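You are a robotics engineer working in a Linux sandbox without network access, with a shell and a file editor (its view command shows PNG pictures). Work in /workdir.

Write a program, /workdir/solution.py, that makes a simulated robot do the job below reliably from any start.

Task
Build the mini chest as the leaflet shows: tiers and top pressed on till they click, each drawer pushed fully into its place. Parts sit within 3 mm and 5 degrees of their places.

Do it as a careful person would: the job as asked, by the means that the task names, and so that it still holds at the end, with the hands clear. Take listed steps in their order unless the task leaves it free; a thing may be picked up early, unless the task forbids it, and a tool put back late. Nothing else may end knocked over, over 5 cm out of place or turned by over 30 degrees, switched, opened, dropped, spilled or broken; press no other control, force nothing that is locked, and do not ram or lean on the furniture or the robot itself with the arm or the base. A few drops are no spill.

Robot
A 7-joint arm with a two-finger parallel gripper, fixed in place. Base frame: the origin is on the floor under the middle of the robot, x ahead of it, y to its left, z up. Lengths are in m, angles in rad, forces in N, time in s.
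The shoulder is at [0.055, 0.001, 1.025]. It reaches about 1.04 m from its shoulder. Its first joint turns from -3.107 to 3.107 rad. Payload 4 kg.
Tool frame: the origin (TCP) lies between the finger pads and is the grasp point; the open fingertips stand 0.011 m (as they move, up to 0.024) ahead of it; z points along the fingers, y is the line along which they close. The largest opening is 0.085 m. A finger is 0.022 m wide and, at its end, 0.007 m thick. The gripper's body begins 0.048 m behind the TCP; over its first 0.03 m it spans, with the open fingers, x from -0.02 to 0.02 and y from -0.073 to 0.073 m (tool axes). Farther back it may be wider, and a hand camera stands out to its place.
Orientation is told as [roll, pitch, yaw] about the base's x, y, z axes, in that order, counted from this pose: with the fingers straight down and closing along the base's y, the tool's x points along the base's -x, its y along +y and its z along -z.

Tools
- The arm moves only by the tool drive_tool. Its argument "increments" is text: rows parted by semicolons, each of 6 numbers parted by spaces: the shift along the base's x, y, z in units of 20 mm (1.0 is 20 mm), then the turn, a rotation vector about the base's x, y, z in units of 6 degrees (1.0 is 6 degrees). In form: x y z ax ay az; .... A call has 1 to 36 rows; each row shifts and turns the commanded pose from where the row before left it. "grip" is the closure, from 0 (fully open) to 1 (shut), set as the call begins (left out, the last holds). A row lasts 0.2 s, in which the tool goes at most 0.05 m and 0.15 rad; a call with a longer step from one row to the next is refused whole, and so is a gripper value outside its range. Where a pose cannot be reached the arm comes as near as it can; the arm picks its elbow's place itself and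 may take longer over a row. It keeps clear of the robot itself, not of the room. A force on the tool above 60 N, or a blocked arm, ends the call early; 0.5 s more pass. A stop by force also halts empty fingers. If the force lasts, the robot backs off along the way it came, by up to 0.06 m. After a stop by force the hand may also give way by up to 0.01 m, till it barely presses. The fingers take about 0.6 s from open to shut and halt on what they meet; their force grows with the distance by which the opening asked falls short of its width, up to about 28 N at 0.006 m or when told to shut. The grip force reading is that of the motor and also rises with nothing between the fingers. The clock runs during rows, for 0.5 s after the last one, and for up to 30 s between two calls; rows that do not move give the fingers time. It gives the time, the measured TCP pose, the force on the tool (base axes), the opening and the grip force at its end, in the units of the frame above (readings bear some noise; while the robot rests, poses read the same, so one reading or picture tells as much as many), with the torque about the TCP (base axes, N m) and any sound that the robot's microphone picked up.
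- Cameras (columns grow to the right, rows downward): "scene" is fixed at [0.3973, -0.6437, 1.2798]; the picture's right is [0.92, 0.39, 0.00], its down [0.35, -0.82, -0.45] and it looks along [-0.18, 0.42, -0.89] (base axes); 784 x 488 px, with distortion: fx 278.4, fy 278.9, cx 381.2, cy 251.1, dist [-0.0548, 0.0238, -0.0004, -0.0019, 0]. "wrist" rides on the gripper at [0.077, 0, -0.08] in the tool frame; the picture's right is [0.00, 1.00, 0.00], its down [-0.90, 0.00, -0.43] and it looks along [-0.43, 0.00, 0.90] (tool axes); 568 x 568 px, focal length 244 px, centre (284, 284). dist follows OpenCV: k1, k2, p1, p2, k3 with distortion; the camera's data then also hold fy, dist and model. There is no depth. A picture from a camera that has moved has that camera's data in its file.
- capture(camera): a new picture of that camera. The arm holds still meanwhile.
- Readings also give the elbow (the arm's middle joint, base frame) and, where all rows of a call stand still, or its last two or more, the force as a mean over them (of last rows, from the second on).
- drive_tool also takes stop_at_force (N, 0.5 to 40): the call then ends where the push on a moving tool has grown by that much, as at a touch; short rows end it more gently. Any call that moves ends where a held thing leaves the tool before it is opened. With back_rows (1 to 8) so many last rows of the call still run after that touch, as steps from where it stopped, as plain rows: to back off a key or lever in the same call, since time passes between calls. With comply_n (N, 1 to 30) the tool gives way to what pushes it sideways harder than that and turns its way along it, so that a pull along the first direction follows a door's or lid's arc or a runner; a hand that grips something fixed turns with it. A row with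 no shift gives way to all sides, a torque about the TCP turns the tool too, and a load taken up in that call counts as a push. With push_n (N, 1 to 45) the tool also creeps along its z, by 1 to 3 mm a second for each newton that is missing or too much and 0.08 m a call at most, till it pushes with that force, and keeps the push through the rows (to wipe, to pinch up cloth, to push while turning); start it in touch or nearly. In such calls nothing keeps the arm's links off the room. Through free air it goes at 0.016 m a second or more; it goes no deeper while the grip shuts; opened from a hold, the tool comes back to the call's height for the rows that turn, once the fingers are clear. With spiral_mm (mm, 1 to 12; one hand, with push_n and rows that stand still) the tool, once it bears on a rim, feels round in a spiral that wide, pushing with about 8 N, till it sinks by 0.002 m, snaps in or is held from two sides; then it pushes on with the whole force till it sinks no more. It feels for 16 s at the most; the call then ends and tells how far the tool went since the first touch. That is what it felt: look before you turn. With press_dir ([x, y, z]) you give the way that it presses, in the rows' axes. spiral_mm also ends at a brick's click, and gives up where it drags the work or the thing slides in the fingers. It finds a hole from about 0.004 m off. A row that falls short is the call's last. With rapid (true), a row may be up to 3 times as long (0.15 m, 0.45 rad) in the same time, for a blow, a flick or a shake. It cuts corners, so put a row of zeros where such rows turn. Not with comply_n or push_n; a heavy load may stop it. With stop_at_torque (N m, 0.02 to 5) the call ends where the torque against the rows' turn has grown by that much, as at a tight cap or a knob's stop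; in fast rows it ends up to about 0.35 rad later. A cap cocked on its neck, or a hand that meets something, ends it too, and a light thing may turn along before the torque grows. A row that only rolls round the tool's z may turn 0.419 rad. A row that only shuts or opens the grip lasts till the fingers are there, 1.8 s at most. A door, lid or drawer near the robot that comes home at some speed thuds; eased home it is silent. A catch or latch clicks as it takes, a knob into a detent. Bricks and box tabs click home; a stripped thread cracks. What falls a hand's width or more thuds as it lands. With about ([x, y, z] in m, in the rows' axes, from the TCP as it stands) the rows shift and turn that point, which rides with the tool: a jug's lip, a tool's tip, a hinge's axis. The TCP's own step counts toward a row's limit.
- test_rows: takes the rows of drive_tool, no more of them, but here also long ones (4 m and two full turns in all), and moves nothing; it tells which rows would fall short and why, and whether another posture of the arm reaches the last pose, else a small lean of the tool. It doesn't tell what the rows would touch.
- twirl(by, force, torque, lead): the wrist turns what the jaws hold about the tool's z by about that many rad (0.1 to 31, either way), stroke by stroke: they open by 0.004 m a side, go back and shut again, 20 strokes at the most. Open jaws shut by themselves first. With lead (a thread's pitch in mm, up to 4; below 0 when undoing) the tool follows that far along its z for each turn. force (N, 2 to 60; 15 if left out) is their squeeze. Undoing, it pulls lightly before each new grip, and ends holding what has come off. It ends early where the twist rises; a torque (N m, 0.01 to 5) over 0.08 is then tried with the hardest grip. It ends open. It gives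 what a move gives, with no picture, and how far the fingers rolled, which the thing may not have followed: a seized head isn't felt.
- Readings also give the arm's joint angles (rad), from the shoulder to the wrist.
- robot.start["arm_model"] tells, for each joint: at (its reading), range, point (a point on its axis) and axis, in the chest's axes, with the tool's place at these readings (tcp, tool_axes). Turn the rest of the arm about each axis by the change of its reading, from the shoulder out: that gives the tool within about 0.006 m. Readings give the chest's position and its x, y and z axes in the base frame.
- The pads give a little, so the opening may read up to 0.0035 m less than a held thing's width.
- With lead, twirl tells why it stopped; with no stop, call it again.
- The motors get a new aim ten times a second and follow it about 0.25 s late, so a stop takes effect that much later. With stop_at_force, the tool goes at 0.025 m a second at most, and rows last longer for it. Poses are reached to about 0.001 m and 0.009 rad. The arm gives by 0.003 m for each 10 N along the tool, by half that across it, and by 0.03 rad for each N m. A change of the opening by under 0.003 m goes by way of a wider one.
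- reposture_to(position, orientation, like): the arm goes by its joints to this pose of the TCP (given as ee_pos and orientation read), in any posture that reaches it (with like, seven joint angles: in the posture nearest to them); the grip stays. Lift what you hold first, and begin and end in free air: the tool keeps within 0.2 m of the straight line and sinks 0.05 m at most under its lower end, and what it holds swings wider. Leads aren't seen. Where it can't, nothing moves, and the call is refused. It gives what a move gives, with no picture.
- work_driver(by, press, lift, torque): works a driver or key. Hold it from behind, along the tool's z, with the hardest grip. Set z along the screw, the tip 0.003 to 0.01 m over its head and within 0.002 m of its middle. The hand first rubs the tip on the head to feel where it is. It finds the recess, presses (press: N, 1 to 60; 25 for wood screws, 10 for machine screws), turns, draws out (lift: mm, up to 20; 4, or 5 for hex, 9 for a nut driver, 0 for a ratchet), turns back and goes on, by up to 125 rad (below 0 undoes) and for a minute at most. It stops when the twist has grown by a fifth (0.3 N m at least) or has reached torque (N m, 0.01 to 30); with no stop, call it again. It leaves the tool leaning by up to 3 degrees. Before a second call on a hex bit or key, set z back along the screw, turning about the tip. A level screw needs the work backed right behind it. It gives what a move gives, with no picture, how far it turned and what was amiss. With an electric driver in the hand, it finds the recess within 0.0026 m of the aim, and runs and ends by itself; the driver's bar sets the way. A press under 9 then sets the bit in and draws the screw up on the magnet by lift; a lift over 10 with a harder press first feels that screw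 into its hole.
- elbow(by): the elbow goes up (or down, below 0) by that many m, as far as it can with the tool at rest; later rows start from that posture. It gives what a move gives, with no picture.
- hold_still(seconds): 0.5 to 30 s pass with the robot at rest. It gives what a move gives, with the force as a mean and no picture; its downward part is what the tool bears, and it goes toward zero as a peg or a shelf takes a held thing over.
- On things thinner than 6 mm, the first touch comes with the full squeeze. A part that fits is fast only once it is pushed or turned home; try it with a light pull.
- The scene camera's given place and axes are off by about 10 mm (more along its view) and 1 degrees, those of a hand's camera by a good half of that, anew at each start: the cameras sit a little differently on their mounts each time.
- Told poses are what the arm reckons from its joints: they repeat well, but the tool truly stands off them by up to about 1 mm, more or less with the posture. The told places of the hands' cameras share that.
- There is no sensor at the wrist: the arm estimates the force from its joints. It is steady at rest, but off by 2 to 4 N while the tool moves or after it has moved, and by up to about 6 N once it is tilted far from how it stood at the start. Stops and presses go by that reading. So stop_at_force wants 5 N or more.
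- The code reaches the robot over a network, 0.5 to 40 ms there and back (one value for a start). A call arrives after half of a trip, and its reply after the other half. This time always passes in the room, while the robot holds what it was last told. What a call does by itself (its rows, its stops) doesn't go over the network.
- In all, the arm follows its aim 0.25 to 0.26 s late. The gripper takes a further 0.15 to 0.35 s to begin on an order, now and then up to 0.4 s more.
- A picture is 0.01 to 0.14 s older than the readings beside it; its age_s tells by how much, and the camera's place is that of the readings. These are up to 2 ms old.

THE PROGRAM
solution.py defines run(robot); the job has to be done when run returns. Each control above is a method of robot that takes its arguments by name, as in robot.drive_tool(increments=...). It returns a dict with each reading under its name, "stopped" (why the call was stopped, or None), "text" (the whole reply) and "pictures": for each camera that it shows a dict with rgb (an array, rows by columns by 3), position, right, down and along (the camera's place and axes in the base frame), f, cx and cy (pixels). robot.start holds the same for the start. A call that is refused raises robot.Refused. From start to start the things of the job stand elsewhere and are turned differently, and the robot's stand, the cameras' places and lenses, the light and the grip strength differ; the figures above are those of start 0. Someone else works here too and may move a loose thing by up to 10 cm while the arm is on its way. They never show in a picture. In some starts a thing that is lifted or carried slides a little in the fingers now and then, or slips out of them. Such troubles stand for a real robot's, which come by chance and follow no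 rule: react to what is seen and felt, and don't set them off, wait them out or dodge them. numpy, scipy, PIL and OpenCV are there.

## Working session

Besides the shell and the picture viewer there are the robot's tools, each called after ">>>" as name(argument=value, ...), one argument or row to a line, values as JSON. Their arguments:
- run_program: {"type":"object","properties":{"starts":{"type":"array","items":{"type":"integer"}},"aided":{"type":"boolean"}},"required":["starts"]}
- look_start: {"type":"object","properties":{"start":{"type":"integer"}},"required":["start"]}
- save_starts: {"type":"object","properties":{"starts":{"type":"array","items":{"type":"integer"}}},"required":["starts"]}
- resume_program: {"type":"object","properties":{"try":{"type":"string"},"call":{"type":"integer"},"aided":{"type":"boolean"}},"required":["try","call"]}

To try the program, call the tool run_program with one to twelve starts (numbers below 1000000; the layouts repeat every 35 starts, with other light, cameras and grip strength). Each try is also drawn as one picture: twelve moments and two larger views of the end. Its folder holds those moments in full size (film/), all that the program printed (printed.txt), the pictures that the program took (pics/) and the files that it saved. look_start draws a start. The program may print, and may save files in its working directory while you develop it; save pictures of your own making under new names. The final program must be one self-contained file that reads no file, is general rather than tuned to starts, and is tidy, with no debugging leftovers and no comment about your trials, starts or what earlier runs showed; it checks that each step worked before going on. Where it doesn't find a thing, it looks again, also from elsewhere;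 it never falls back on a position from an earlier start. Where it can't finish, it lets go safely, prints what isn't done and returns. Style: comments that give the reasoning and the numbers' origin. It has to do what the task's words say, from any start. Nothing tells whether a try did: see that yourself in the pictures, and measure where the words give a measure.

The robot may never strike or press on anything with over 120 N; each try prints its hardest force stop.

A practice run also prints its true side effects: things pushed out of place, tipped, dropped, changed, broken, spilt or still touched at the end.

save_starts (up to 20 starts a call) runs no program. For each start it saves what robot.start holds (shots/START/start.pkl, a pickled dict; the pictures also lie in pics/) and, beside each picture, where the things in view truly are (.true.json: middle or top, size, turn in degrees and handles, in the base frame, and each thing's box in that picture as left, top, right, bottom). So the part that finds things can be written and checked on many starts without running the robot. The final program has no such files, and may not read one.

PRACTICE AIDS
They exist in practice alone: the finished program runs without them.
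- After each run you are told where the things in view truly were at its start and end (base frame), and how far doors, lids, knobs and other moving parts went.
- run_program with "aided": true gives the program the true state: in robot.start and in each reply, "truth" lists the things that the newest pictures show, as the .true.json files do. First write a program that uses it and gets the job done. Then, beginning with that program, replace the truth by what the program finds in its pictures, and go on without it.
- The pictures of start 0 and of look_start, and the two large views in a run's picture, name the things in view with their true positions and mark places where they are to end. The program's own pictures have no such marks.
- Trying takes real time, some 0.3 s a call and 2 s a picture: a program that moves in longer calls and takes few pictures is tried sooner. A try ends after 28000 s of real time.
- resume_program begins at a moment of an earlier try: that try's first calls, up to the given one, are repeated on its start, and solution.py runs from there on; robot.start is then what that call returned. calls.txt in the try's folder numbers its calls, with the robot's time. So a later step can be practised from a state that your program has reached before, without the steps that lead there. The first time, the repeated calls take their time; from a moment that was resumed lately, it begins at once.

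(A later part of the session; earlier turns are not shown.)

>>> run_program(
  starts=[86,87,88,89,90,91,92,93,94,95,96,97],
)

```text
start 86: the program ran to its end; ended at 216 s after 108 calls; force stops 0; side effects: none; picture: runs/041_start86/film.png
truly, at the start (base frame, m): little yellow drawer middle [0.201, -0.795, 0.744], turned 68.0 degrees; little white drawer middle [0.427, -0.279, 0.744], turned -42.0 degrees; little orange drawer middle [0.594, -0.227, 0.744], turned -45.0 degrees; little yellow drawer middle [0.512, -0.165, 0.744], turned 5.0 degrees; little white drawer middle [0.014, -0.644, 0.744], turned -54.0 degrees; little orange drawer middle [0.305, -0.607, 0.744], turned 140.0 degrees; purple drawer tier middle [0.207, -0.542, 0.752], turned -135.0 degrees; teal drawer tier middle [0.695, -0.349, 0.752], turned -52.0 degrees; pink drawer tier middle [0.325, -0.401, 0.752], turned 62.0 degrees; trinket top middle [0.544, -0.41, 0.738], turned -45.0 degrees; hand vacuum middle [-0.453, -0.452, 0.976], turned -37.0 degrees
truly, at the end (base frame, m): little yellow drawer middle [0.201, -0.795, 0.744], turned 68.0 degrees; little white drawer middle [0.427, -0.279, 0.744], turned -42.0 degrees; little orange drawer middle [0.594, -0.227, 0.744], turned -45.0 degrees; little yellow drawer middle [0.512, -0.165, 0.744], turned 5.0 degrees; little white drawer middle [0.014, -0.644, 0.744], turned -54.0 degrees; little orange drawer middle [0.305, -0.607, 0.744], turned 140.0 degrees; purple drawer tier middle [0.413, -0.504, 0.77], turned -135.0 degrees; teal drawer tier middle [0.695, -0.349, 0.752], turned -52.0 degrees; pink drawer tier middle [0.325, -0.401, 0.752], turned 62.0 degrees; trinket top middle [0.544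, -0.41, 0.738], turned -45.0 degrees; blue project board middle [0.378, -0.47, 0.729], turned -135.0 degrees; drawer plinth middle [0.421, -0.513, 0.739], turned -135.0 degrees; mini chest leaflet middle [0.558, -0.695, 0.853], turned -140.0 degrees
purple tier: the purple tier slipped out of the fingers
purple tier: a move fell short (None)
purple tier: the chest no longer stands in its jig
purple tier: the chest no longer stands in its jig
purple tier: the chest no longer stands in its jig
purple tier: the chest no longer stands in its jig
purple tier: the chest no longer stands in its jig
purple tier: the chest no longer stands in its jig
purple tier: the chest no longer stands in its jig
purple tier: the chest no longer stands in its jig
purple tier: the chest no longer stands in its jig
purple tier: the chest no longer stands in its jig
Not done: purple tier, teal tier, pink tier, top, look at the chest, left drawer of row 1, right drawer of row 1, left drawer of row 2, right drawer of row 2, left drawer of row 3, right drawer of row 3, last check
joints 0 0

start 87: the program ran to its end; ended at 502 s after 296 calls; force stops 0; side effects: none; picture: runs/041_start87/film.png
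truly, at the start (base frame, m): little yellow drawer middle [0.171, -0.792, 0.744], turned 130.0 degrees; little white drawer middle [0.377, -0.211, 0.744], turned -151.0 degrees; little orange drawer middle [0.285, -0.337, 0.744], turned -81.0 degrees; little yellow drawer middle [0.442, -0.142, 0.744], turned -126.0 degrees; little white drawer middle [0.002, -0.593, 0.744], turned 151.0 degrees; little orange drawer middle [0.082, -0.653, 0.744], turned -63.0 degrees; purple drawer tier middle [0.141, -0.49, 0.752], turned 139.0 degrees; teal drawer tier middle [0.656, -0.305, 0.752], turned 147.0 degrees; pink drawer tier middle [0.275, -0.609, 0.752], turned -135.0 degrees; trinket top middle [0.509, -0.375, 0.738], turned -45.0 degrees; blue project board middle [0.343, -0.435, 0.729], turned -135.0 degrees; drawer plinth middle [0.386, -0.477, 0.739], turned -135.0 degrees; mini chest leaflet middle [0.527, -0.649, 0.853], turned -137.0 degrees
truly, at the end (base frame, m): little yellow drawer middle [0.36, -0.494, 0.801], turned -135.0 degrees; little white drawer middle [0.36, -0.494, 0.761], turned -135.0 degrees; little orange drawer middle [0.403, -0.451, 0.801], turned -135.0 degrees; little yellow drawer middle [0.403, -0.451, 0.761], turned -135.0 degrees; little white drawer middle [0.403, -0.451, 0.842], turned -135.0 degrees; little orange drawer middle [0.36, -0.493, 0.842], turned -135.0 degrees; purple drawer tier middle [0.386, -0.478, 0.766], turned -135.0 degrees; teal drawer tier middle [0.386, -0.478, 0.806], turned -135.0 degrees; pink drawer tier middle [0.386, -0.478, 0.846], turned -135.0 degrees; trinket top middle [0.386, -0.478, 0.872], turned 45.0 degrees; blue project board middle [0.343, -0.435, 0.729], turned -135.0 degrees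; drawer plinth middle [0.386, -0.478, 0.739], turned -135.0 degrees; mini chest leaflet middle [0.527, -0.649, 0.853], turned -137.0 degrees
The chest is built.
joints 4 0

start 88: the program ran to its end; ended at 550 s after 342 calls; force stops 0; side effects: none; picture: runs/041_start88/film.png
truly, at the start (base frame, m): little yellow drawer middle [0.215, -0.779, 0.744], turned -161.0 degrees; little white drawer middle [0.318, -0.25, 0.744], turned -167.0 degrees; little orange drawer middle [0.476, -0.194, 0.744], turned 20.0 degrees; little yellow drawer middle [0.584, -0.138, 0.744], turned 51.0 degrees; little white drawer middle [0.068, -0.52, 0.744], turned -29.0 degrees; little orange drawer middle [0.133, -0.65, 0.744], turned 10.0 degrees; purple drawer tier middle [0.235, -0.43, 0.752], turned 144.0 degrees; teal drawer tier middle [0.66, -0.245, 0.752], turned -135.0 degrees; pink drawer tier middle [0.3, -0.584, 0.752], turned -115.0 degrees; trinket top middle [0.545, -0.339, 0.738], turned -45.0 degrees; blue project board middle [0.378, -0.399, 0.729], turned -135.0 degrees; drawer plinth middle [0.421, -0.442, 0.739], turned -135.0 degrees
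truly, at the end (base frame, m): little yellow drawer middle [0.395, -0.458, 0.801], turned -135.0 degrees; little white drawer middle [0.396, -0.458, 0.761], turned -135.0 degrees; little orange drawer middle [0.438, -0.416, 0.801], turned -135.0 degrees; little yellow drawer middle [0.438, -0.416, 0.761], turned -135.0 degrees; little white drawer middle [0.438, -0.415, 0.842], turned -135.0 degrees; little orange drawer middle [0.396, -0.458, 0.842], turned -135.0 degrees; purple drawer tier middle [0.422, -0.442, 0.766], turned -135.0 degrees; teal drawer tier middle [0.422, -0.442, 0.806], turned -135.0 degrees; pink drawer tier middle [0.422, -0.442, 0.846], turned -135.0 degrees; trinket top middle [0.422, -0.442, 0.872], turned 45.0 degrees; blue project board middle [0.378, -0.399, 0.729], turned -135.0 degrees; drawer plinth middle [0.422, -0.442, 0.739], turned -135.0 degrees; mini chest leaflet middle [0.569, -0.59, 0.853], turned -135.0 degrees
teal tier: the teal tier slipped out of the fingers
teal tier: the teal tier lies otherwise than it seemed
pink tier: the pink tier slipped out of the fingers
right drawer of row 3: the orange drawer slipped out of the fingers
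The chest is built.
joints 4 0

start 89: the program ran to its end; ended at 487 s after 309 calls; force stops 0; side effects: none; picture: runs/041_start89/film.png
truly, at the start (base frame, m): little yellow drawer middle [0.684, 0.284, 0.741], turned -94.0 degrees; little white drawer middle [0.263, 0.318, 0.744], turned 113.0 degrees; little orange drawer middle [0.05, 0.629, 0.744], turned 45.0 degrees; little yellow drawer middle [-0.04, 0.595, 0.744], turned -45.0 degrees; little white drawer middle [0.507, 0.032, 0.74], turned 113.0 degrees; little orange drawer middle [0.569, 0.127, 0.742], turned -137.0 degrees; purple drawer tier middle [0.366, 0.243, 0.752], turned -45.0 degrees; teal drawer tier middle [0.173, 0.75, 0.752], turned -115.0 degrees; pink drawer tier middle [0.468, 0.345, 0.752], turned -45.0 degrees; trinket top middle [0.174, 0.426, 0.738], turned 148.0 degrees; drawer plinth middle [0.336, 0.456, 0.739], turned -45.0 degrees; blue project board middle [0.293, 0.414, 0.729], turned -45.0 degrees; mini chest leaflet middle [0.511, 0.613, 0.853], turned -43.0 degrees
truly, at the end (base frame, m): little yellow drawer middle [0.352, 0.431, 0.801], turned -45.0 degrees; little white drawer middle [0.353, 0.43, 0.761], turned -45.0 degrees; little orange drawer middle [0.31, 0.473, 0.801], turned -45.0 degrees; little yellow drawer middle [0.31, 0.473, 0.761], turned -45.0 degrees; little white drawer middle [0.31, 0.473, 0.842], turned -45.0 degrees; little orange drawer middle [0.353, 0.431, 0.842], turned -45.0 degrees; purple drawer tier middle [0.336, 0.457, 0.766], turned -45.0 degrees; teal drawer tier middle [0.336, 0.457, 0.806], turned -45.0 degrees; pink drawer tier middle [0.336, 0.457, 0.846], turned -45.0 degrees; trinket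 top middle [0.336, 0.457, 0.872], turned -45.0 degrees; blue project board middle [0.293, 0.414, 0.729], turned -45.0 degrees; drawer plinth middle [0.336, 0.457, 0.739], turned -45.0 degrees; mini chest leaflet middle [0.511, 0.613, 0.853], turned -43.0 degrees
The chest is built.
joints 4 0

start 90: the program ran to its end; ended at 557 s after 353 calls; force stops 0; side effects: none; picture: runs/041_start90/film.png
truly, at the start (base frame, m): little yellow drawer middle [0.259, -0.662, 0.744], turned 61.0 degrees; little white drawer middle [0.386, -0.172, 0.744], turned 106.0 degrees; little orange drawer middle [0.629, -0.05, 0.744], turned -45.0 degrees; little yellow drawer middle [0.47, -0.026, 0.744], turned -102.0 degrees; little white drawer middle [0.13, -0.372, 0.744], turned 108.0 degrees; little orange drawer middle [0.118, -0.613, 0.735], turned -126.0 degrees; purple drawer tier middle [0.286, -0.257, 0.752], turned -34.0 degrees; teal drawer tier middle [0.716, -0.173, 0.752], turned -42.0 degrees; pink drawer tier middle [0.299, -0.442, 0.752], turned -40.0 degrees; trinket top middle [0.58, -0.233, 0.738], turned -45.0 degrees; blue project board middle [0.414, -0.293, 0.729], turned -135.0 degrees; drawer plinth middle [0.456, -0.336, 0.739], turned -135.0 degrees
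truly, at the end (base frame, m): little yellow drawer middle [0.43, -0.352, 0.801], turned -135.0 degrees; little white drawer middle [0.431, -0.352, 0.761], turned -135.0 degrees; little orange drawer middle [0.473, -0.309, 0.801], turned -135.0 degrees; little yellow drawer middle [0.474, -0.309, 0.761], turned -135.0 degrees; little white drawer middle [0.473, -0.309, 0.842], turned -135.0 degrees; little orange drawer middle [0.431, -0.352, 0.842], turned -135.0 degrees; purple drawer tier middle [0.457, -0.336, 0.766], turned -135.0 degrees; teal drawer tier middle [0.457, -0.336, 0.806], turned -135.0 degrees; pink drawer tier middle [0.457, -0.336, 0.846], turned -135.0 degrees; trinket top middle [0.457, -0.336, 0.872], turned 45.0 degrees; blue project board middle [0.414, -0.293, 0.729], turned -135.0 degrees; drawer plinth middle [0.457, -0.336, 0.739], turned -135.0 degrees; mini chest leaflet middle [0.605, -0.484, 0.853], turned -135.0 degrees
right drawer of row 3: the orange drawer does not sit in the fingers as it was taken
The chest is built.
joints 4 0

start 91: the program ran to its end; ended at 538 s after 330 calls; force stops 0; side effects: none; picture: runs/041_start91/film.png
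truly, at the start (base frame, m): little yellow drawer middle [0.087, -0.819, 0.735], turned 61.0 degrees; little white drawer middle [0.292, -0.369, 0.744], turned 6.0 degrees; little orange drawer middle [0.4, -0.277, 0.744], turned -148.0 degrees; little yellow drawer middle [0.452, -0.091, 0.743], turned 127.0 degrees; little white drawer middle [0.035, -0.624, 0.744], turned 131.0 degrees; little orange drawer middle [0.113, -0.664, 0.744], turned 135.0 degrees; purple drawer tier middle [0.19, -0.473, 0.752], turned 27.0 degrees; teal drawer tier middle [0.716, -0.324, 0.75], turned 127.0 degrees; pink drawer tier middle [0.274, -0.61, 0.752], turned -135.0 degrees; trinket top middle [0.509, -0.375, 0.738], turned -45.0 degrees; blue project board middle [0.343, -0.435, 0.729], turned -135.0 degrees; drawer plinth middle [0.385, -0.477, 0.739], turned -135.0 degrees
truly, at the end (base frame, m): little yellow drawer middle [0.36, -0.494, 0.801], turned -135.0 degrees; little white drawer middle [0.36, -0.494, 0.761], turned -135.0 degrees; little orange drawer middle [0.403, -0.451, 0.801], turned -135.0 degrees; little yellow drawer middle [0.402, -0.452, 0.761], turned -135.0 degrees; little white drawer middle [0.402, -0.452, 0.842], turned -135.0 degrees; little orange drawer middle [0.36, -0.494, 0.842], turned -135.0 degrees; purple drawer tier middle [0.386, -0.478, 0.766], turned -135.0 degrees; teal drawer tier middle [0.386, -0.478, 0.806], turned -135.0 degrees; pink drawer tier middle [0.386, -0.478, 0.846], turned -135.0 degrees; trinket top middle [0.386, -0.478, 0.872], turned 45.0 degrees; blue project board middle [0.343, -0.435, 0.729], turned -135.0 degrees; drawer plinth middle [0.386, -0.478, 0.739], turned -135.0 degrees; mini chest leaflet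 middle [0.534, -0.626, 0.853], turned -135.0 degrees
The chest is built.
joints 4 0

start 92: the program ran to its end; ended at 503 s after 315 calls; force stops 0; side effects: none; picture: runs/041_start92/film.png
truly, at the start (base frame, m): little yellow drawer middle [0.26, -0.76, 0.742], turned -22.0 degrees; little white drawer middle [0.393, -0.258, 0.744], turned -138.0 degrees; little orange drawer middle [0.521, -0.208, 0.744], turned -44.0 degrees; little yellow drawer middle [0.493, -0.08, 0.744], turned -139.0 degrees; little white drawer middle [-0.004, -0.573, 0.743], turned 116.0 degrees; little orange drawer middle [0.097, -0.473, 0.744], turned -44.0 degrees; purple drawer tier middle [0.252, -0.371, 0.752], turned -121.0 degrees; teal drawer tier middle [0.66, -0.245, 0.752], turned -135.0 degrees; pink drawer tier middle [0.308, -0.56, 0.752], turned -40.0 degrees; trinket top middle [0.544, -0.339, 0.738], turned -45.0 degrees; blue project board middle [0.378, -0.4, 0.729], turned -135.0 degrees; drawer plinth middle [0.421, -0.442, 0.739], turned -135.0 degrees
truly, at the end (base frame, m): little yellow drawer middle [0.395, -0.459, 0.801], turned -135.0 degrees; little white drawer middle [0.438, -0.416, 0.842], turned -135.0 degrees; little orange drawer middle [0.395, -0.459, 0.842], turned -135.0 degrees; little yellow drawer middle [0.438, -0.416, 0.761], turned -135.0 degrees; little white drawer middle [0.395, -0.458, 0.761], turned -135.0 degrees; little orange drawer middle [0.437, -0.416, 0.801], turned -135.0 degrees; purple drawer tier middle [0.421, -0.442, 0.766], turned -135.0 degrees; teal drawer tier middle [0.421, -0.442, 0.806], turned -135.0 degrees; pink drawer tier middle [0.421, -0.442, 0.846], turned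 -135.0 degrees; trinket top middle [0.421, -0.442, 0.872], turned 45.0 degrees; blue project board middle [0.378, -0.4, 0.729], turned -135.0 degrees; drawer plinth middle [0.421, -0.442, 0.739], turned -135.0 degrees; mini chest leaflet middle [0.568, -0.622, 0.853], turned -138.0 degrees
top: the fingers did not close on the white top
top: the white top lies otherwise than it seemed
The chest is built.
joints 4 0

start 93: the program ran to its end; ended at 507 s after 325 calls; force stops 0; side effects: none; picture: runs/041_start93/film.png
truly, at the start (base frame, m): little yellow drawer middle [0.369, -0.733, 0.742], turned -180.0 degrees; little white drawer middle [0.546, -0.202, 0.744], turned 12.0 degrees; little orange drawer middle [0.7, -0.12, 0.744], turned -45.0 degrees; little yellow drawer middle [0.583, -0.072, 0.744], turned -77.0 degrees; little white drawer middle [0.446, -0.318, 0.744], turned 51.0 degrees; little orange drawer middle [0.286, -0.471, 0.744], turned 101.0 degrees; purple drawer tier middle [0.145, -0.549, 0.752], turned 30.0 degrees; teal drawer tier middle [0.771, -0.217, 0.752], turned -63.0 degrees; pink drawer tier middle [0.416, -0.539, 0.752], turned -135.0 degrees; trinket top middle [0.651, -0.304, 0.738], turned -45.0 degrees; blue project board middle [0.485, -0.364, 0.729], turned -135.0 degrees; drawer plinth middle [0.527, -0.406, 0.739], turned -135.0 degrees
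truly, at the end (base frame, m): little yellow drawer middle [0.501, -0.424, 0.801], turned -135.0 degrees; little white drawer middle [0.544, -0.381, 0.842], turned -135.0 degrees; little orange drawer middle [0.501, -0.424, 0.842], turned -135.0 degrees; little yellow drawer middle [0.544, -0.381, 0.761], turned -135.0 degrees; little white drawer middle [0.501, -0.424, 0.761], turned -135.0 degrees; little orange drawer middle [0.544, -0.38, 0.801], turned -135.0 degrees; purple drawer tier middle [0.527, -0.407, 0.766], turned -135.0 degrees; teal drawer tier middle [0.527, -0.407, 0.806], turned -135.0 degrees; pink drawer tier middle [0.527, -0.407, 0.846], turned -135.0 degrees; trinket top middle [0.527, -0.407, 0.872], turned 45.0 degrees; blue project board middle [0.485, -0.364, 0.729], turned -135.0 degrees; drawer plinth middle [0.527, -0.407, 0.739], turned -135.0 degrees; mini chest leaflet middle [0.67, -0.565, 0.853], turned -136.0 degrees
The chest is built.
joints 4 0

start 94: the program ran to its end; ended at 504 s after 304 calls; force stops 0; side effects: none; picture: runs/041_start94/film.png
truly, at the start (base frame, m): little yellow drawer middle [0.681, -0.439, 0.744], turned -72.0 degrees; little white drawer middle [0.487, 0.044, 0.744], turned -86.0 degrees; little orange drawer middle [0.515, 0.216, 0.744], turned -162.0 degrees; little yellow drawer middle [0.4, 0.263, 0.744], turned 161.0 degrees; little white drawer middle [0.433, -0.48, 0.74], turned 1.0 degrees; little orange drawer middle [0.53, -0.473, 0.741], turned 136.0 degrees; purple drawer tier middle [0.46, -0.204, 0.752], turned -43.0 degrees; teal drawer tier middle [0.674, 0.268, 0.752], turned -161.0 degrees; pink drawer tier middle [0.625, -0.237, 0.752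], turned -90.0 degrees; trinket top middle [0.625, 0.095, 0.738], turned 0.0 degrees; white chest top drawer middle [-0.05, -0.596, 0.743], slid to 0.0 (shut 0.0, open 0.3)
truly, at the end (base frame, m): little yellow drawer middle [0.604, -0.094, 0.801], turned -90.0 degrees; little white drawer middle [0.604, -0.095, 0.761], turned -90.0 degrees; little orange drawer middle [0.604, -0.034, 0.801], turned -90.0 degrees; little yellow drawer middle [0.603, -0.034, 0.761], turned -89.0 degrees; little white drawer middle [0.604, -0.034, 0.842], turned -90.0 degrees; little orange drawer middle [0.604, -0.094, 0.842], turned -90.0 degrees; purple drawer tier middle [0.611, -0.065, 0.766], turned -90.0 degrees; teal drawer tier middle [0.611, -0.065, 0.806], turned -90.0 degrees; pink drawer tier middle [0.611, -0.065, 0.846], turned -90.0 degrees; trinket top middle [0.611, -0.065, 0.872], turned -90.0 degrees; blue project board middle [0.55, -0.065, 0.729], turned -90.0 degrees; drawer plinth middle [0.611, -0.065, 0.739], turned -90.0 degrees; mini chest leaflet middle [0.833, -0.069, 0.853], turned -91.0 degrees
truly, parts that move: white chest top drawer slides from 0 (shut) to 300 (open) mm: 0 at the start, 0 to 0 on the way, 0 at the end
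The chest is built.
joints 4 0

start 95: the program ran to its end; ended at 481 s after 302 calls; force stops 0; side effects: none; picture: runs/041_start95/film.png
truly, at the start (base frame, m): little yellow drawer middle [0.252, -0.703, 0.744], turned 144.0 degrees; little white drawer middle [0.459, -0.179, 0.744], turned -97.0 degrees; little orange drawer middle [0.385, -0.306, 0.744], turned 93.0 degrees; little yellow drawer middle [0.609, -0.117, 0.744], turned 41.0 degrees; little white drawer middle [0.1, -0.525, 0.744], turned -33.0 degrees; little orange drawer middle [0.22, -0.629, 0.744], turned 135.0 degrees; purple drawer tier middle [0.287, -0.434, 0.752], turned -117.0 degrees; teal drawer tier middle [0.711, -0.259, 0.752], turned -48.0 degrees; pink drawer tier middle [0.381, -0.574, 0.752], turned -135.0 degrees; trinket top middle [0.615, -0.339, 0.738], turned -45.0 degrees; hand vacuum power button middle [-0.318, -0.43, 1.052], slid to -0.0 (shut 0.0, open 0.002); hand vacuum middle [-0.382, -0.381, 0.976], turned -37.0 degrees
truly, at the end (base frame, m): little yellow drawer middle [0.466, -0.459, 0.801], turned -135.0 degrees; little white drawer middle [0.509, -0.416, 0.842], turned -135.0 degrees; little orange drawer middle [0.508, -0.416, 0.801], turned -135.0 degrees; little yellow drawer middle [0.508, -0.416, 0.761], turned -135.0 degrees; little white drawer middle [0.466, -0.459, 0.761], turned -135.0 degrees; little orange drawer middle [0.466, -0.459, 0.842], turned -135.0 degrees; purple drawer tier middle [0.492, -0.443, 0.766], turned -135.0 degrees; teal drawer tier middle [0.492, -0.443, 0.806], turned -135.0 degrees; pink drawer tier middle [0.492, -0.443, 0.846], turned -135.0 degrees; trinket top middle [0.492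, -0.443, 0.872], turned 45.0 degrees; blue project board middle [0.449, -0.399, 0.729], turned -135.0 degrees; drawer plinth middle [0.492, -0.443, 0.739], turned -135.0 degrees; mini chest leaflet middle [0.644, -0.596, 0.853], turned -134.0 degrees
truly, parts that move: hand vacuum power button slides from 0 (shut) to 2 (open) mm: -0 at the start, -0 to -0 on the way, -0 at the end
The chest is built.
joints 4 0

start 96: the program ran to its end; ended at 550 s after 339 calls; force stops 0; side effects: none; picture: runs/041_start96/film.png
truly, at the start (base frame, m): little yellow drawer middle [0.399, -0.612, 0.744], turned 56.0 degrees; little white drawer middle [0.482, -0.225, 0.744], turned 136.0 degrees; little orange drawer middle [0.658, -0.26, 0.744], turned 121.0 degrees; little yellow drawer middle [0.576, -0.163, 0.744], turned -152.0 degrees; little white drawer middle [0.144, -0.59, 0.744], turned -130.0 degrees; little orange drawer middle [0.22, -0.7, 0.744], turned 135.0 degrees; purple drawer tier middle [0.267, -0.513, 0.752], turned -44.0 degrees; teal drawer tier middle [0.794, -0.384, 0.75], turned -120.0 degrees; pink drawer tier middle [0.348, -0.399, 0.752], turned 137.0 degrees; trinket top middle [0.615, -0.41, 0.738], turned -45.0 degrees; blue project board middle [0.449, -0.47, 0.729], turned -135.0 degrees; drawer plinth middle [0.492, -0.512, 0.739], turned -135.0 degrees
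truly, at the end (base frame, m): little yellow drawer middle [0.466, -0.529, 0.801], turned -135.0 degrees; little white drawer middle [0.508, -0.487, 0.842], turned -135.0 degrees; little orange drawer middle [0.466, -0.53, 0.842], turned -135.0 degrees; little yellow drawer middle [0.509, -0.487, 0.761], turned -135.0 degrees; little white drawer middle [0.466, -0.529, 0.761], turned -135.0 degrees; little orange drawer middle [0.509, -0.487, 0.801], turned -135.0 degrees; purple drawer tier middle [0.492, -0.513, 0.766], turned -135.0 degrees; teal drawer tier middle [0.492, -0.513, 0.806], turned -135.0 degrees; pink drawer tier middle [0.492, -0.513, 0.846], turned -135.0 degrees; trinket top middle [0.492, -0.513, 0.872], turned 45.0 degrees; blue project board middle [0.449, -0.47, 0.729], turned -135.0 degrees; drawer plinth middle [0.492, -0.513, 0.739], turned -135.0 degrees; mini chest leaflet middle [0.64, -0.661, 0.853], turned -135.0 degrees
top: the white top slipped out of the fingers
left drawer of row 1: the yellow drawer does not sit in the fingers as it was taken
left drawer of row 3: the white drawer lies otherwise than it seemed
The chest is built.
joints 4 0

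start 97: the program ran to its end; ended at 562 s after 371 calls; force stops 0; side effects: none; picture: runs/041_start97/film.png
truly, at the start (base frame, m): little yellow drawer middle [0.274, -0.731, 0.744], turned -32.0 degrees; little white drawer middle [0.39, -0.375, 0.744], turned -25.0 degrees; little orange drawer middle [0.352, -0.29, 0.744], turned 132.0 degrees; little yellow drawer middle [0.66, -0.27, 0.744], turned -3.0 degrees; little white drawer middle [0.114, -0.594, 0.744], turned 135.0 degrees; little orange drawer middle [0.188, -0.656, 0.744], turned 8.0 degrees; purple drawer tier middle [0.261, -0.469, 0.752], turned 148.0 degrees; teal drawer tier middle [0.762, -0.355, 0.749], turned 28.0 degrees; pink drawer tier middle [0.345, -0.609, 0.752], turned -135.0 degrees; trinket top middle [0.58, -0.375, 0.738], turned -45.0 degrees; hand vacuum power button middle [-0.354, -0.465, 1.052], slid to -0.0 (shut 0.0, open 0.002); hand vacuum middle [-0.418, -0.417, 0.976], turned -37.0 degrees
truly, at the end (base frame, m): little yellow drawer middle [0.43, -0.494, 0.801], turned -135.0 degrees; little white drawer middle [0.43, -0.494, 0.761], turned -135.0 degrees; little orange drawer middle [0.473, -0.452, 0.801], turned -135.0 degrees; little yellow drawer middle [0.473, -0.452, 0.761], turned -135.0 degrees; little white drawer middle [0.473, -0.452, 0.842], turned -135.0 degrees; little orange drawer middle [0.43, -0.495, 0.842], turned -135.0 degrees; purple drawer tier middle [0.456, -0.478, 0.766], turned -135.0 degrees; teal drawer tier middle [0.456, -0.478, 0.806], turned -135.0 degrees; pink drawer tier middle [0.456, -0.478, 0.846], turned -135.0 degrees; trinket top middle [0.456, -0.478, 0.872], turned 45.0 degrees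; blue project board middle [0.414, -0.435, 0.729], turned -135.0 degrees; drawer plinth middle [0.456, -0.478, 0.739], turned -135.0 degrees; mini chest leaflet middle [0.61, -0.658, 0.853], turned -133.0 degrees
truly, parts that move: hand vacuum power button slides from 0 (shut) to 2 (open) mm: -0 at the start, -0 to -0 on the way, -0 at the end
The chest is built.
joints 4 0
```

```bash
cd /workdir; export OMP_NUM_THREADS=1; awk '$1>70 && $1<175' runs/041_start86/log.txt | grep -v "test \|drawer q" | cut -c1-210 | head -50; grep -v "test_rows" runs/041_start86/calls.txt | sed -n 20,40p | cut -c1-150
```

```text
  71.4   move 18 {'opening': 0.085, 'rest': 2} at [ 172.4 -128.7   92.6] err [-0.2  0.6 -0.7] F [-0.7 -2.3 -1.4] gap 0.0853 q [ 0.4 -0.4  1.   0.8]   3.6s
  71.4 view 9
  71.4     meas purple tier q 0.78 vis 0.95 fill 1.00 (172.3 -131.6 0.7 | -0.2 0.1 0.0) 
  71.4     meas pink tier q 0.89 vis 0.44 fill 1.00 (-11.3 -148.8 0.8 | 0.2 -0.2 -162.7) 
  73.7   move 1 {'opening': 0.018, 'rest': 3} at [ 172.6 -128.9   83.3] err [ 0.2  0.4 -0.4] F [-0.  -1.1 -2.1] gap 0.018 q [ 0.4 -0.4  1.   0.8]   1.8s
  76.2   move 1 {'stop_at_force': 9} at [ 172.2 -129.8   38.1] err [-0.1 -0.4 -0.6] F [ 0.6 -2.3 -0.9] gap 0.018 q [ 0.4 -0.4  0.9  0.8]   2.9s
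  77.9   move 1 {'opening': 0, 'rest': 3} at [ 172.1 -129.8   38.1] err [-0.2 -0.2 -0.3] F [-0.2 -0.6  0.5] gap 0.0048 q [ 0.4 -0.4  0.9  0.8]   2.9s
  81.1   move 10 {'rest': 2} at [ -0.1 -38.7  82.9] err [0.1 0.2 0.5] F [ 0.1 -1.8 -0.5] gap 0.0048 q [ 0.4 -0.4  1.   0.4]   4.2s
  81.1 view 10
  81.1     held q 0.81 vis 0.45 (0.3 0.8 0.6 | 0.3 0.0 0.1) in chest (0.2 -40.0 45.5 | 0.2 0.0 0.2) 0.81
  81.1     chest q 0.74 vis 0.52 (0.7 -0.1 0.2 | -0.0 -0.0 -0.1)
  83.3   move 6 {'opening': None, 'rest': 2} at [ 0.8  3.  82.9] err [ 0.4  1.7 13.4] F [-1.3 -5.2 17.6] gap 0.0 q [ 0.4 -0.4  1.2  0.4]   3.4s
  83.3 PRINT purple tier: the purple tier slipped out of the fingers
  86.3   move 7 {'opening': 0.085, 'rest': 2} at [  0.5 -76.7 207.3] err [ -0.5  -1.2 -12.7] F [-1.1 -0.9 -2.1] gap 0.0853 q [ 0.4 -0.3  1.2  0.4]   3.1s
  86.3 PRINT purple tier: a move fell short (None)
  88.2   move 5 {'opening': 0.085, 'rest': 2} at [  1.  -75.6 220.1] err [-0.  -0.2  0.1] F [ 0.5 -0.9 -1.1] gap 0.0853 q [ 0.4 -0.3  1.3  0.4]   1.4s
  88.2 view 11
  88.2     meas pink tier q 0.85 vis 1.00 fill 1.00 (-11.0 -147.9 0.2 | 0.1 -0.0 -162.9) 
  88.2     meas white top q 0.92 vis 1.00 fill 0.99 (-160.3 14.3 0.6 | -0.3 0.1 -90.1) 
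  88.2     meas purple tier q 0.18 vis 1.00 fill 0.61 (-61.1 -8.5 -1.1 | -0.2 0.1 -0.1) search
  88.2     meas purple tier q 0.10 vis 0.83 fill 0.56 (33.7 -58.3 -0.0 | -0.0 -0.0 -90.1) search
  88.2     meas purple tier q 0.80 vis 1.00 fill 1.00 (-0.8 -14.6 18.9 | -5.0 0.2 0.0) search
  96.8   move 31 {'opening': 0.085, 'rest': 2} at [  1.4 -98.8 200.7] err [0.8 1.2 0.4] F [-0.4 -2.1 -0.6] gap 0.0853 q [ 1.1 -1.   0.9 -2. ]   5.4s
  96.8 view 12
  96.8     meas purple tier q 0.77 vis 1.00 fill 1.00 (-0.2 -15.1 18.1 | -5.3 -0.2 -0.2) 
  96.8     meas pink tier q 0.81 vis 0.89 fill 1.00 (-10.8 -148.5 0.1 | -0.0 0.1 -163.1) 
  96.8     meas white top q 0.90 vis 1.00 fill 0.99 (-159.3 13.7 -0.3 | -0.0 -0.0 -90.1) 
  96.8     chest q 0.00 vis 0.00 (0.7 -0.1 0.2 | -0.0 -0.0 -0.1)
  96.8 PRINT purple tier: the chest no longer stands in its jig
  98.9   move 1 {'rest': 0} at [  2.  -98.8 350.6] err [0.6 0.1 0.6] F [-0.4  0.8 -1.5] gap 0.0853 q [ 1.3 -0.7  1.2 -2.3]   1.5s
 100.5   move 1 {} at [ -32.9 -197.6  350.2] err [0.7 0.7 0.2] F [-0.9 -2.  -1.1] gap 0.0853 q [ 2.1 -0.6  0.9 -2.2]   1.3s
 107.7 REPOSTURE True [-0.97, -0.066, -0.003, 1.96, -0.009, 0.719, 0.021] None 1
 110.6   move 10 {'opening': 0.085, 'rest': 2} at [ -0.3 -92.  220.7] err [-0.1  0.   0.7] F [ 0.8 -0.4 -0.3] gap 0.0853 q [-0.   0.   1.2  0.2]   2.2s
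 110.6 view 13
 110.6     meas purple tier q 0.21 vis 1.00 fill 0.60 (-62.8 -9.9 -1.6 | -5.9 3.0 0.3) search
 110.6     meas purple tier q 0.85 vis 1.00 fill 1.00 (-0.3 -14.6 18.7 | -4.7 0.0 0.1) search
 110.6     meas pink tier q 0.84 vis 1.00 fill 1.00 (-10.5 -148.1 0.3 | 0.1 -0.0 -162.9) search
 110.6     meas pink tier q 0.35 vis 0.99 fill 0.73 (-68.3 -166.0 0.1 | 0.1 -0.0 -162.9) search
 110.6     meas pink tier q 0.16 vis 1.00 fill 0.54 (47.2 -130.5 0.0 | 0.1 0.0 -163.0) search
 110.6     meas white top q 0.92 vis 1.00 fill 0.99 (-159.8 14.1 0.4 | -0.2 -0.0 -90.0) search
 110.6     meas white top q 0.20 vis 0.93 fill 0.66 (-190.0 -175.4 5.1 | -11.8 6.4 -174.4) search
 118.0   move 14 {'opening': 0.085, 'rest': 2} at [-309.5    1.1  219.1] err [-0.2  0.5 -0.9] F [-0.2  0.2 -1.2] gap 0.0853 q [ 0.  -0.   1.5 -0.3]   3.5s
 118.0 view 14
 118.0     meas pink tier q 0.75 vis 0.63 fill 1.00 (-10.0 -147.1 -0.0 | 0.1 -0.0 -162.9) 
 118.0     meas white top q 0.89 vis 1.00 fill 0.99 (-159.2 15.2 0.1 | 0.2 0.0 -90.0) 
 118.0     meas teal tier q 0.84 vis 1.00 fill 1.00 (-309.3 78.1 0.4 | 0.0 0.0 82.9) search
 118.0     meas teal tier q 0.55 vis 0.77 fill 0.85 (-302.6 133.0 0.9 | 0.1 0.0 82.9) search
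 118.0     meas teal tier q 0.24 vis 1.00 fill 0.65 (-316.9 18.1 0.3 | 0.0 -0.1 82.8) search
 125.2   move 23 {'opening': 0.085, 'rest': 2} at [319.8 -88.1 219.1] err [ 0.8  1.1 -0.9] F [ 0.6 -0.  -2. ] gap 0.0853 q [ 0.  -0.   1.7  0.7]   4.2s
 125.2 view 15
29 65.5 s drive_tool
30 65.6 s capture
33 71.4 s drive_tool
34 71.4 s capture
35 73.7 s drive_tool
36 76.2 s drive_tool
37 77.9 s drive_tool
39 81.1 s drive_tool
40 81.1 s capture
42 83.3 s drive_tool
44 86.3 s drive_tool
46 88.2 s drive_tool
47 88.2 s capture
49 96.8 s drive_tool
50 96.8 s capture
51 98.9 s drive_tool
52 100.5 s drive_tool
53 107.7 s reposture_to
55 110.6 s drive_tool
56 110.6 s capture
58 118.0 s drive_tool
```

```bash
cd /workdir; wc -l src/*.py; cat src/a_head.py
```

```text
  277 src/a_head.py
  413 src/b_vision.py
  169 src/c_arm.py
  263 src/d_bench.py
  661 src/e_job.py
 1783 total
"""Builds the mini chest: three tiers and the top on the plinth, then six drawers.

Every part is found by its colour and measured by fitting a model of its edges to
pictures of the hand camera, which is first calibrated on the plinth. A part is
measured again in the fingers just before it goes into its place, so neither a
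crooked grip nor a slide on the way matters. Grips and paths are chosen by testing
a model of the hand against everything that has been seen.

Poses are 4 x 4 matrices. A part's frame has its origin in the middle of its
underside, x to the right as seen from its front, y to its back and z up.
"""

import contextlib
import copy
import itertools
from collections import namedtuple
from functools import lru_cache

import cv2
import numpy as np
from scipy.optimize import least_squares
from scipy.spatial import ConvexHull
from scipy.spatial.transform import Rotation

MM = 0.001
DEG = np.pi / 180

# The leaflet, from the bottom up: each tier with its left and its right drawer.
LEAFLET = (("purple", "yellow", "white"),
           ("teal", "orange", "yellow"),
           ("pink", "white", "orange"))


class Trouble(Exception):
    """A step did not go as it should; the message says what was seen or felt."""


# ---------------------------------------------------------------------------
# Poses
# ---------------------------------------------------------------------------

def pose(rotation=np.eye(3), origin=(0, 0, 0)):
    T = np.eye(4)
    T[:3, :3], T[:3, 3] = rotation, origin
    return T


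def shift(x=0.0, y=0.0, z=0.0):
    return pose(origin=(x, y, z))


def turn(axes, angles):
    return pose(Rotation.from_euler(axes, angles).as_matrix())


def inverse(T):
    return pose(T[:3, :3].T, -T[:3, :3].T @ T[:3, 3])


def apply(T, points):
    return points @ T[:3, :3].T + T[:3, 3]


def nudge(six):
    """The pose for a shift and a rotation vector."""
    return pose(Rotation.from_rotvec(six[3:]).as_matrix(), six[:3])


def offset(A, B):
    """Shift and rotation vector that lead from A to B, in A's axes."""
    D = inverse(A) @ B
    return np.r_[D[:3, 3], Rotation.from_matrix(D[:3, :3]).as_rotvec()]


def raised(T, height):
    return shift(z=height) @ T


def wrap(angle):
    return (angle + np.pi) % (2 * np.pi) - np.pi


def spread(x, y, z, roll, pitch, yaw):
    """How far a pose may be off, given in mm and degrees."""
    return np.r_[np.array([x, y, z]) * MM, np.array([roll, pitch, yaw]) * DEG]


FINGERS_DOWN = pose(np.diag([-1.0, 1.0, -1.0]))
HALF_TURN = turn("z", np.pi)


def pointing(heading, lean=0.0):
    """Fingers down but leaning towards `heading`; the camera rides on the other side."""
    return turn("ZY", (heading, -lean)) @ FINGERS_DOWN


# ---------------------------------------------------------------------------
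# The parts. Sizes are in mm, as measured in close pictures from several sides.
# ---------------------------------------------------------------------------

# A colour is a line in the plane (log R/G, log B/G): from washed out by glare to
# deep in shade, as read from white-balanced pictures of each part.
TINTS = {"board": ((-0.14, 0.18), (-0.20, 0.26)), "wood": ((0.12, -0.25), (0.18, -0.35)),
         "white": ((-0.05, 0.02), (0.05, -0.10)), "yellow": ((0.07, -0.45), (0.25, -1.80)),
         "orange": ((0.28, -0.22), (0.78, -1.50)), "purple": ((0.06, 0.24), (0.33, 0.80)),
         "teal": ((-0.30, -0.02), (-1.60, -0.10)), "pink": ((0.16, 0.07), (0.85, 0.19))}
COLOURS = list(TINTS)

TABLE_HEIGHT = 0.73  # a table's usual height; it only aims the first look
PLINTH_HEIGHT, TIER_HEIGHT, PEG_HEIGHT = 14 * MM, 40 * MM, 6 * MM
HALF_DEPTH = 45 * MM       # from the middle of the chest to its face
BAY_X = 30.25 * MM         # middle of a bay, which is 55.5 mm wide for a drawer of 54
BAY_FLOOR = 3 * MM         # a bay is 32 mm high for a drawer of 30
DRAWER_HALF = 42.5 * MM    # half a drawer's length without its knob
DRAWER_HOME = -1.5 * MM    # y of a drawer that touches the back wall
KNOB = np.array([0, -53.5, 18]) * MM  # middle of the knob's face

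# The bays in the leaflet's order: a name, the drawer's place in the chest, and its colour.
BAYS = [(f"{name} drawer of row {row + 1}",
         shift(side * BAY_X, DRAWER_HOME, PLINTH_HEIGHT + row * TIER_HEIGHT + BAY_FLOOR), colour)
        for row, (_, *colours) in enumerate(LEAFLET)
        for name, side, colour in zip(("left", "right"), (-1, 1), colours)]


def boxes(*rows):
    """Rows of (x0, x1, y0, y1, z0, z1) in mm, as an array [box, low or high, axis]."""
    return np.array(rows, float).reshape(-1, 3, 2).transpose(0, 2, 1) * MM


def corners(box):
    return np.array(list(itertools.product(*box.T)))


def skin(solid, step):
    """Points all over the faces of some boxes."""
    points = []
    for low, high in solid:
        axes = [np.linspace(a, b, int(np.ceil((b - a) / step)) + 1) for a, b in zip(low, high)]
        grid = np.stack(np.meshgrid(*axes), -1).reshape(-1, 3)
        points.append(grid[((grid == low) | (grid == high)).any(1)])
    return np.concatenate(points)


def box_edges(solid, step=4 * MM):
    """Points on the outer edges of a union of boxes, and the edges' directions."""
    points, along = [], []
    for box, axis in itertools.product(solid, range(3)):
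        length = box[1, axis] - box[0, axis]
        count = max(1, int(length / step))
        run = np.outer((np.arange(count) + 0.5) / count * length, np.eye(3)[axis])
        for corner in corners(box):
            if corner[axis] == box[0, axis]:
                points.append(corner + run)
                along += [axis] * count
    points, along = np.concatenate(points), np.array(along)
    # On an outer edge just one of the four quarters around it is filled.
    first, second = np.eye(3)[(along + 1) % 3], np.eye(3)[(along + 2) % 3]
    filled = 0
    for a, b in itertools.product((-1e-4, 1e-4), repeat=2):
        probe = (points + a * first + b * second)[:, None]
        filled += ((probe > solid[:, 0]) & (probe < solid[:, 1])).all(2).any(1)
    keep = np.nonzero(filled == 1)[0]
    keep = keep[np.unique(np.round(points[keep] / 2e-3), axis=0, return_index=True)[1]]
    return points[keep], np.eye(3)[along[keep]]


class Shape:
    """Coloured boxes, and points on the edges that pictures show of them."""

    def __init__(self, solid, tints, points, along):
        self.solid, self.tints, self.points, self.along = solid, tints, points, along
        self.bounds = np.array([solid[:, 0].min(0), solid[:, 1].max(0)])
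        tips = np.concatenate([corners(box) for box in solid])
        self.tips = tips[ConvexHull(tips).vertices]
        self.skin = skin(self.bounds[None], 8 * MM)

    @classmethod
    def of(cls, colour, walls, extras=(), rings=()):
        """`extras` only hide things; `rings` are round edges (y, z, radius) about y."""
        points, along = box_edges(boxes(*walls))
        angles = np.arange(0, 360, 15) * DEG
        cos, sin = np.cos(angles), np.sin(angles)
        for y, z, radius in rings:
            ring = np.c_[radius * cos, np.full_like(cos, y), z + radius * sin] * MM
            points, along = np.r_[points, ring], np.r_[along, np.c_[-sin, 0 * cos, cos]]
        solid = boxes(*walls, *extras)
        return cls(solid, np.full(len(solid), COLOURS.index(colour)), points, along)

    def joined(self, other, origin=np.zeros(3)):
        return Shape(np.r_[self.solid, other.solid + origin], np.r_[self.tints, other.tints],
                     np.r_[self.points, other.points + origin], np.r_[self.along, other.along])


def pegs(z):
    return [(x - 2.5, x + 2.5, y - 2.5, y + 2.5, z, z + 6) for x in (-63, 63) for y in (-34, 34)]


def frame(height, floor):
    """What a tier and the top share: two sides, the divider, the back and the floor."""
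    return [(-68, -58, -45, 45, 0, height), (58, 68, -45, 45, 0, height),
            (-2.5, 2.5, -45, 45, 0, height), (-68, 68, 41, 45, 0, height),
            (-68, 68, -45, 45, 0, floor)]


@lru_cache
def shape_of(kind, colour):
    if kind == "tier":
        return Shape.of(colour, frame(40, 3) + [(-68, 68, -45, -37, 35, 40)], pegs(40))
    if kind == "top":
        return Shape.of(colour, frame(18, 4) + [(-68, 68, -45, -41, 0, 18)])
    walls = [(-27, -24, -42.5, 42.5, 0, 30), (24, 27, -42.5, 42.5, 0, 30),
             (-27, 27, -42.5, -39.5, 0, 30), (-27, 27, 39.5, 42.5, 0, 30),
             (-27, 27, -42.5, 42.5, 0, 3)]
    knob = [(-a, a, -53.4, -48.5, 18 - b, 18 + b) for a, b in ((6, 2), (4.5, 4.5), (2, 6))]
    return Shape.of(colour, walls, knob + [(-3, 3, -48.5, -42.5, 15, 21)],
                    rings=((-52.7, 18, 6.4), (-48.5, 18, 6.4)))


PLINTH = Shape.of("white", [(-68, 68, -45, 45, 0, 14)], pegs(14))
# Four wooden rails hold the plinth on the board, with half a millimetre of play.
JIG = Shape.of("wood", [(-54, 54, -52, -45.5, 0, 9), (-54, 54, 45.5, 52, 0, 9),
                        (-75, -68.5, -30, 30, 0, 9), (68.5, 75, -30, 30, 0, 9)])
# The board around the jig that it carries, and the table 9 mm below.
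BOARD, TABLE = boxes((-380, 380, -220, 100, -9, 0), (-900, 900, -900, 900, -99, -9))
# The leaflet is an A3 sheet on a stand that leans it back. The box leaves room for the
# error of its measured place.
SHEET_HALF, SHEET_LEAN = 210 * MM, turn("x", -29 * DEG)
SHEET_BOX = boxes((-220, 220, -5, 200, -50, 310))[0]


class Part:
    """A part of the kit. `pose` is where it was last seen, `sure` whether that still holds."""

    def __init__(self, kind, colour):
        self.kind, self.colour = kind, colour
        self.shape = shape_of(kind, colour)
        self.pose, self.sure, self.fallen = None, False, False
        self.seen_in, self.sharpness = None, 0.0  # the view that gave the pose, and how near and whole

    def __str__(self):
        return f"{self.colour} {self.kind}"


# ---------------------------------------------------------------------------
# The hand, in tool axes, from the robot's data and side views of it
# ---------------------------------------------------------------------------

MAX_GAP = 85 * MM


def tip_ahead(gap):
    """The fingertips swing on links of 57 mm: 24 mm ahead of the TCP shut, 11 mm open."""
    return 24 * MM - 57 * MM * (1 - np.sqrt(1 - ((gap / 2 - 5 * MM) / (57 * MM)) ** 2))


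def finger_boxes(gap):
    """Tip, pad, knuckle and links of the finger on the +y side."""
    h, t = gap / 2 / MM, tip_ahead(gap) / MM
    return boxes((-11, 11, h, h + 8, t - 8, t), (-11, 11, h, h + 13, t - 37, t - 8),
                 (-20, 20, h, h + 29, t - 52, t - 37), (-20, 20, h - 8, max(50, h + 31), -50, t - 52))


HAND_BODY = boxes((-20, 20, -73, 73, -100, -48),    # the gripper's flat body
                  (-38, 38, -25, 25, -260, -98),    # its round base and the wrist,
                  (-25, 25, -38, 38, -260, -98),    # as two crossed boxes
                  (35, 100, -18, 18, -118, -78),    # the camera on its stalk
                  (30, 72, -47, 47, -170, -134),    # the wrist's sensor bar
                  (-58, -30, -22, 22, -120, -80))   # the box opposite the camera
BODY_SKIN = skin(HAND_BODY, 13 * MM)


@lru_cache
def hand_skin(gap):
    finger = skin(finger_boxes(gap), 6 * MM)
    return np.r_[finger, finger * (1, -1, 1), BODY_SKIN]
```

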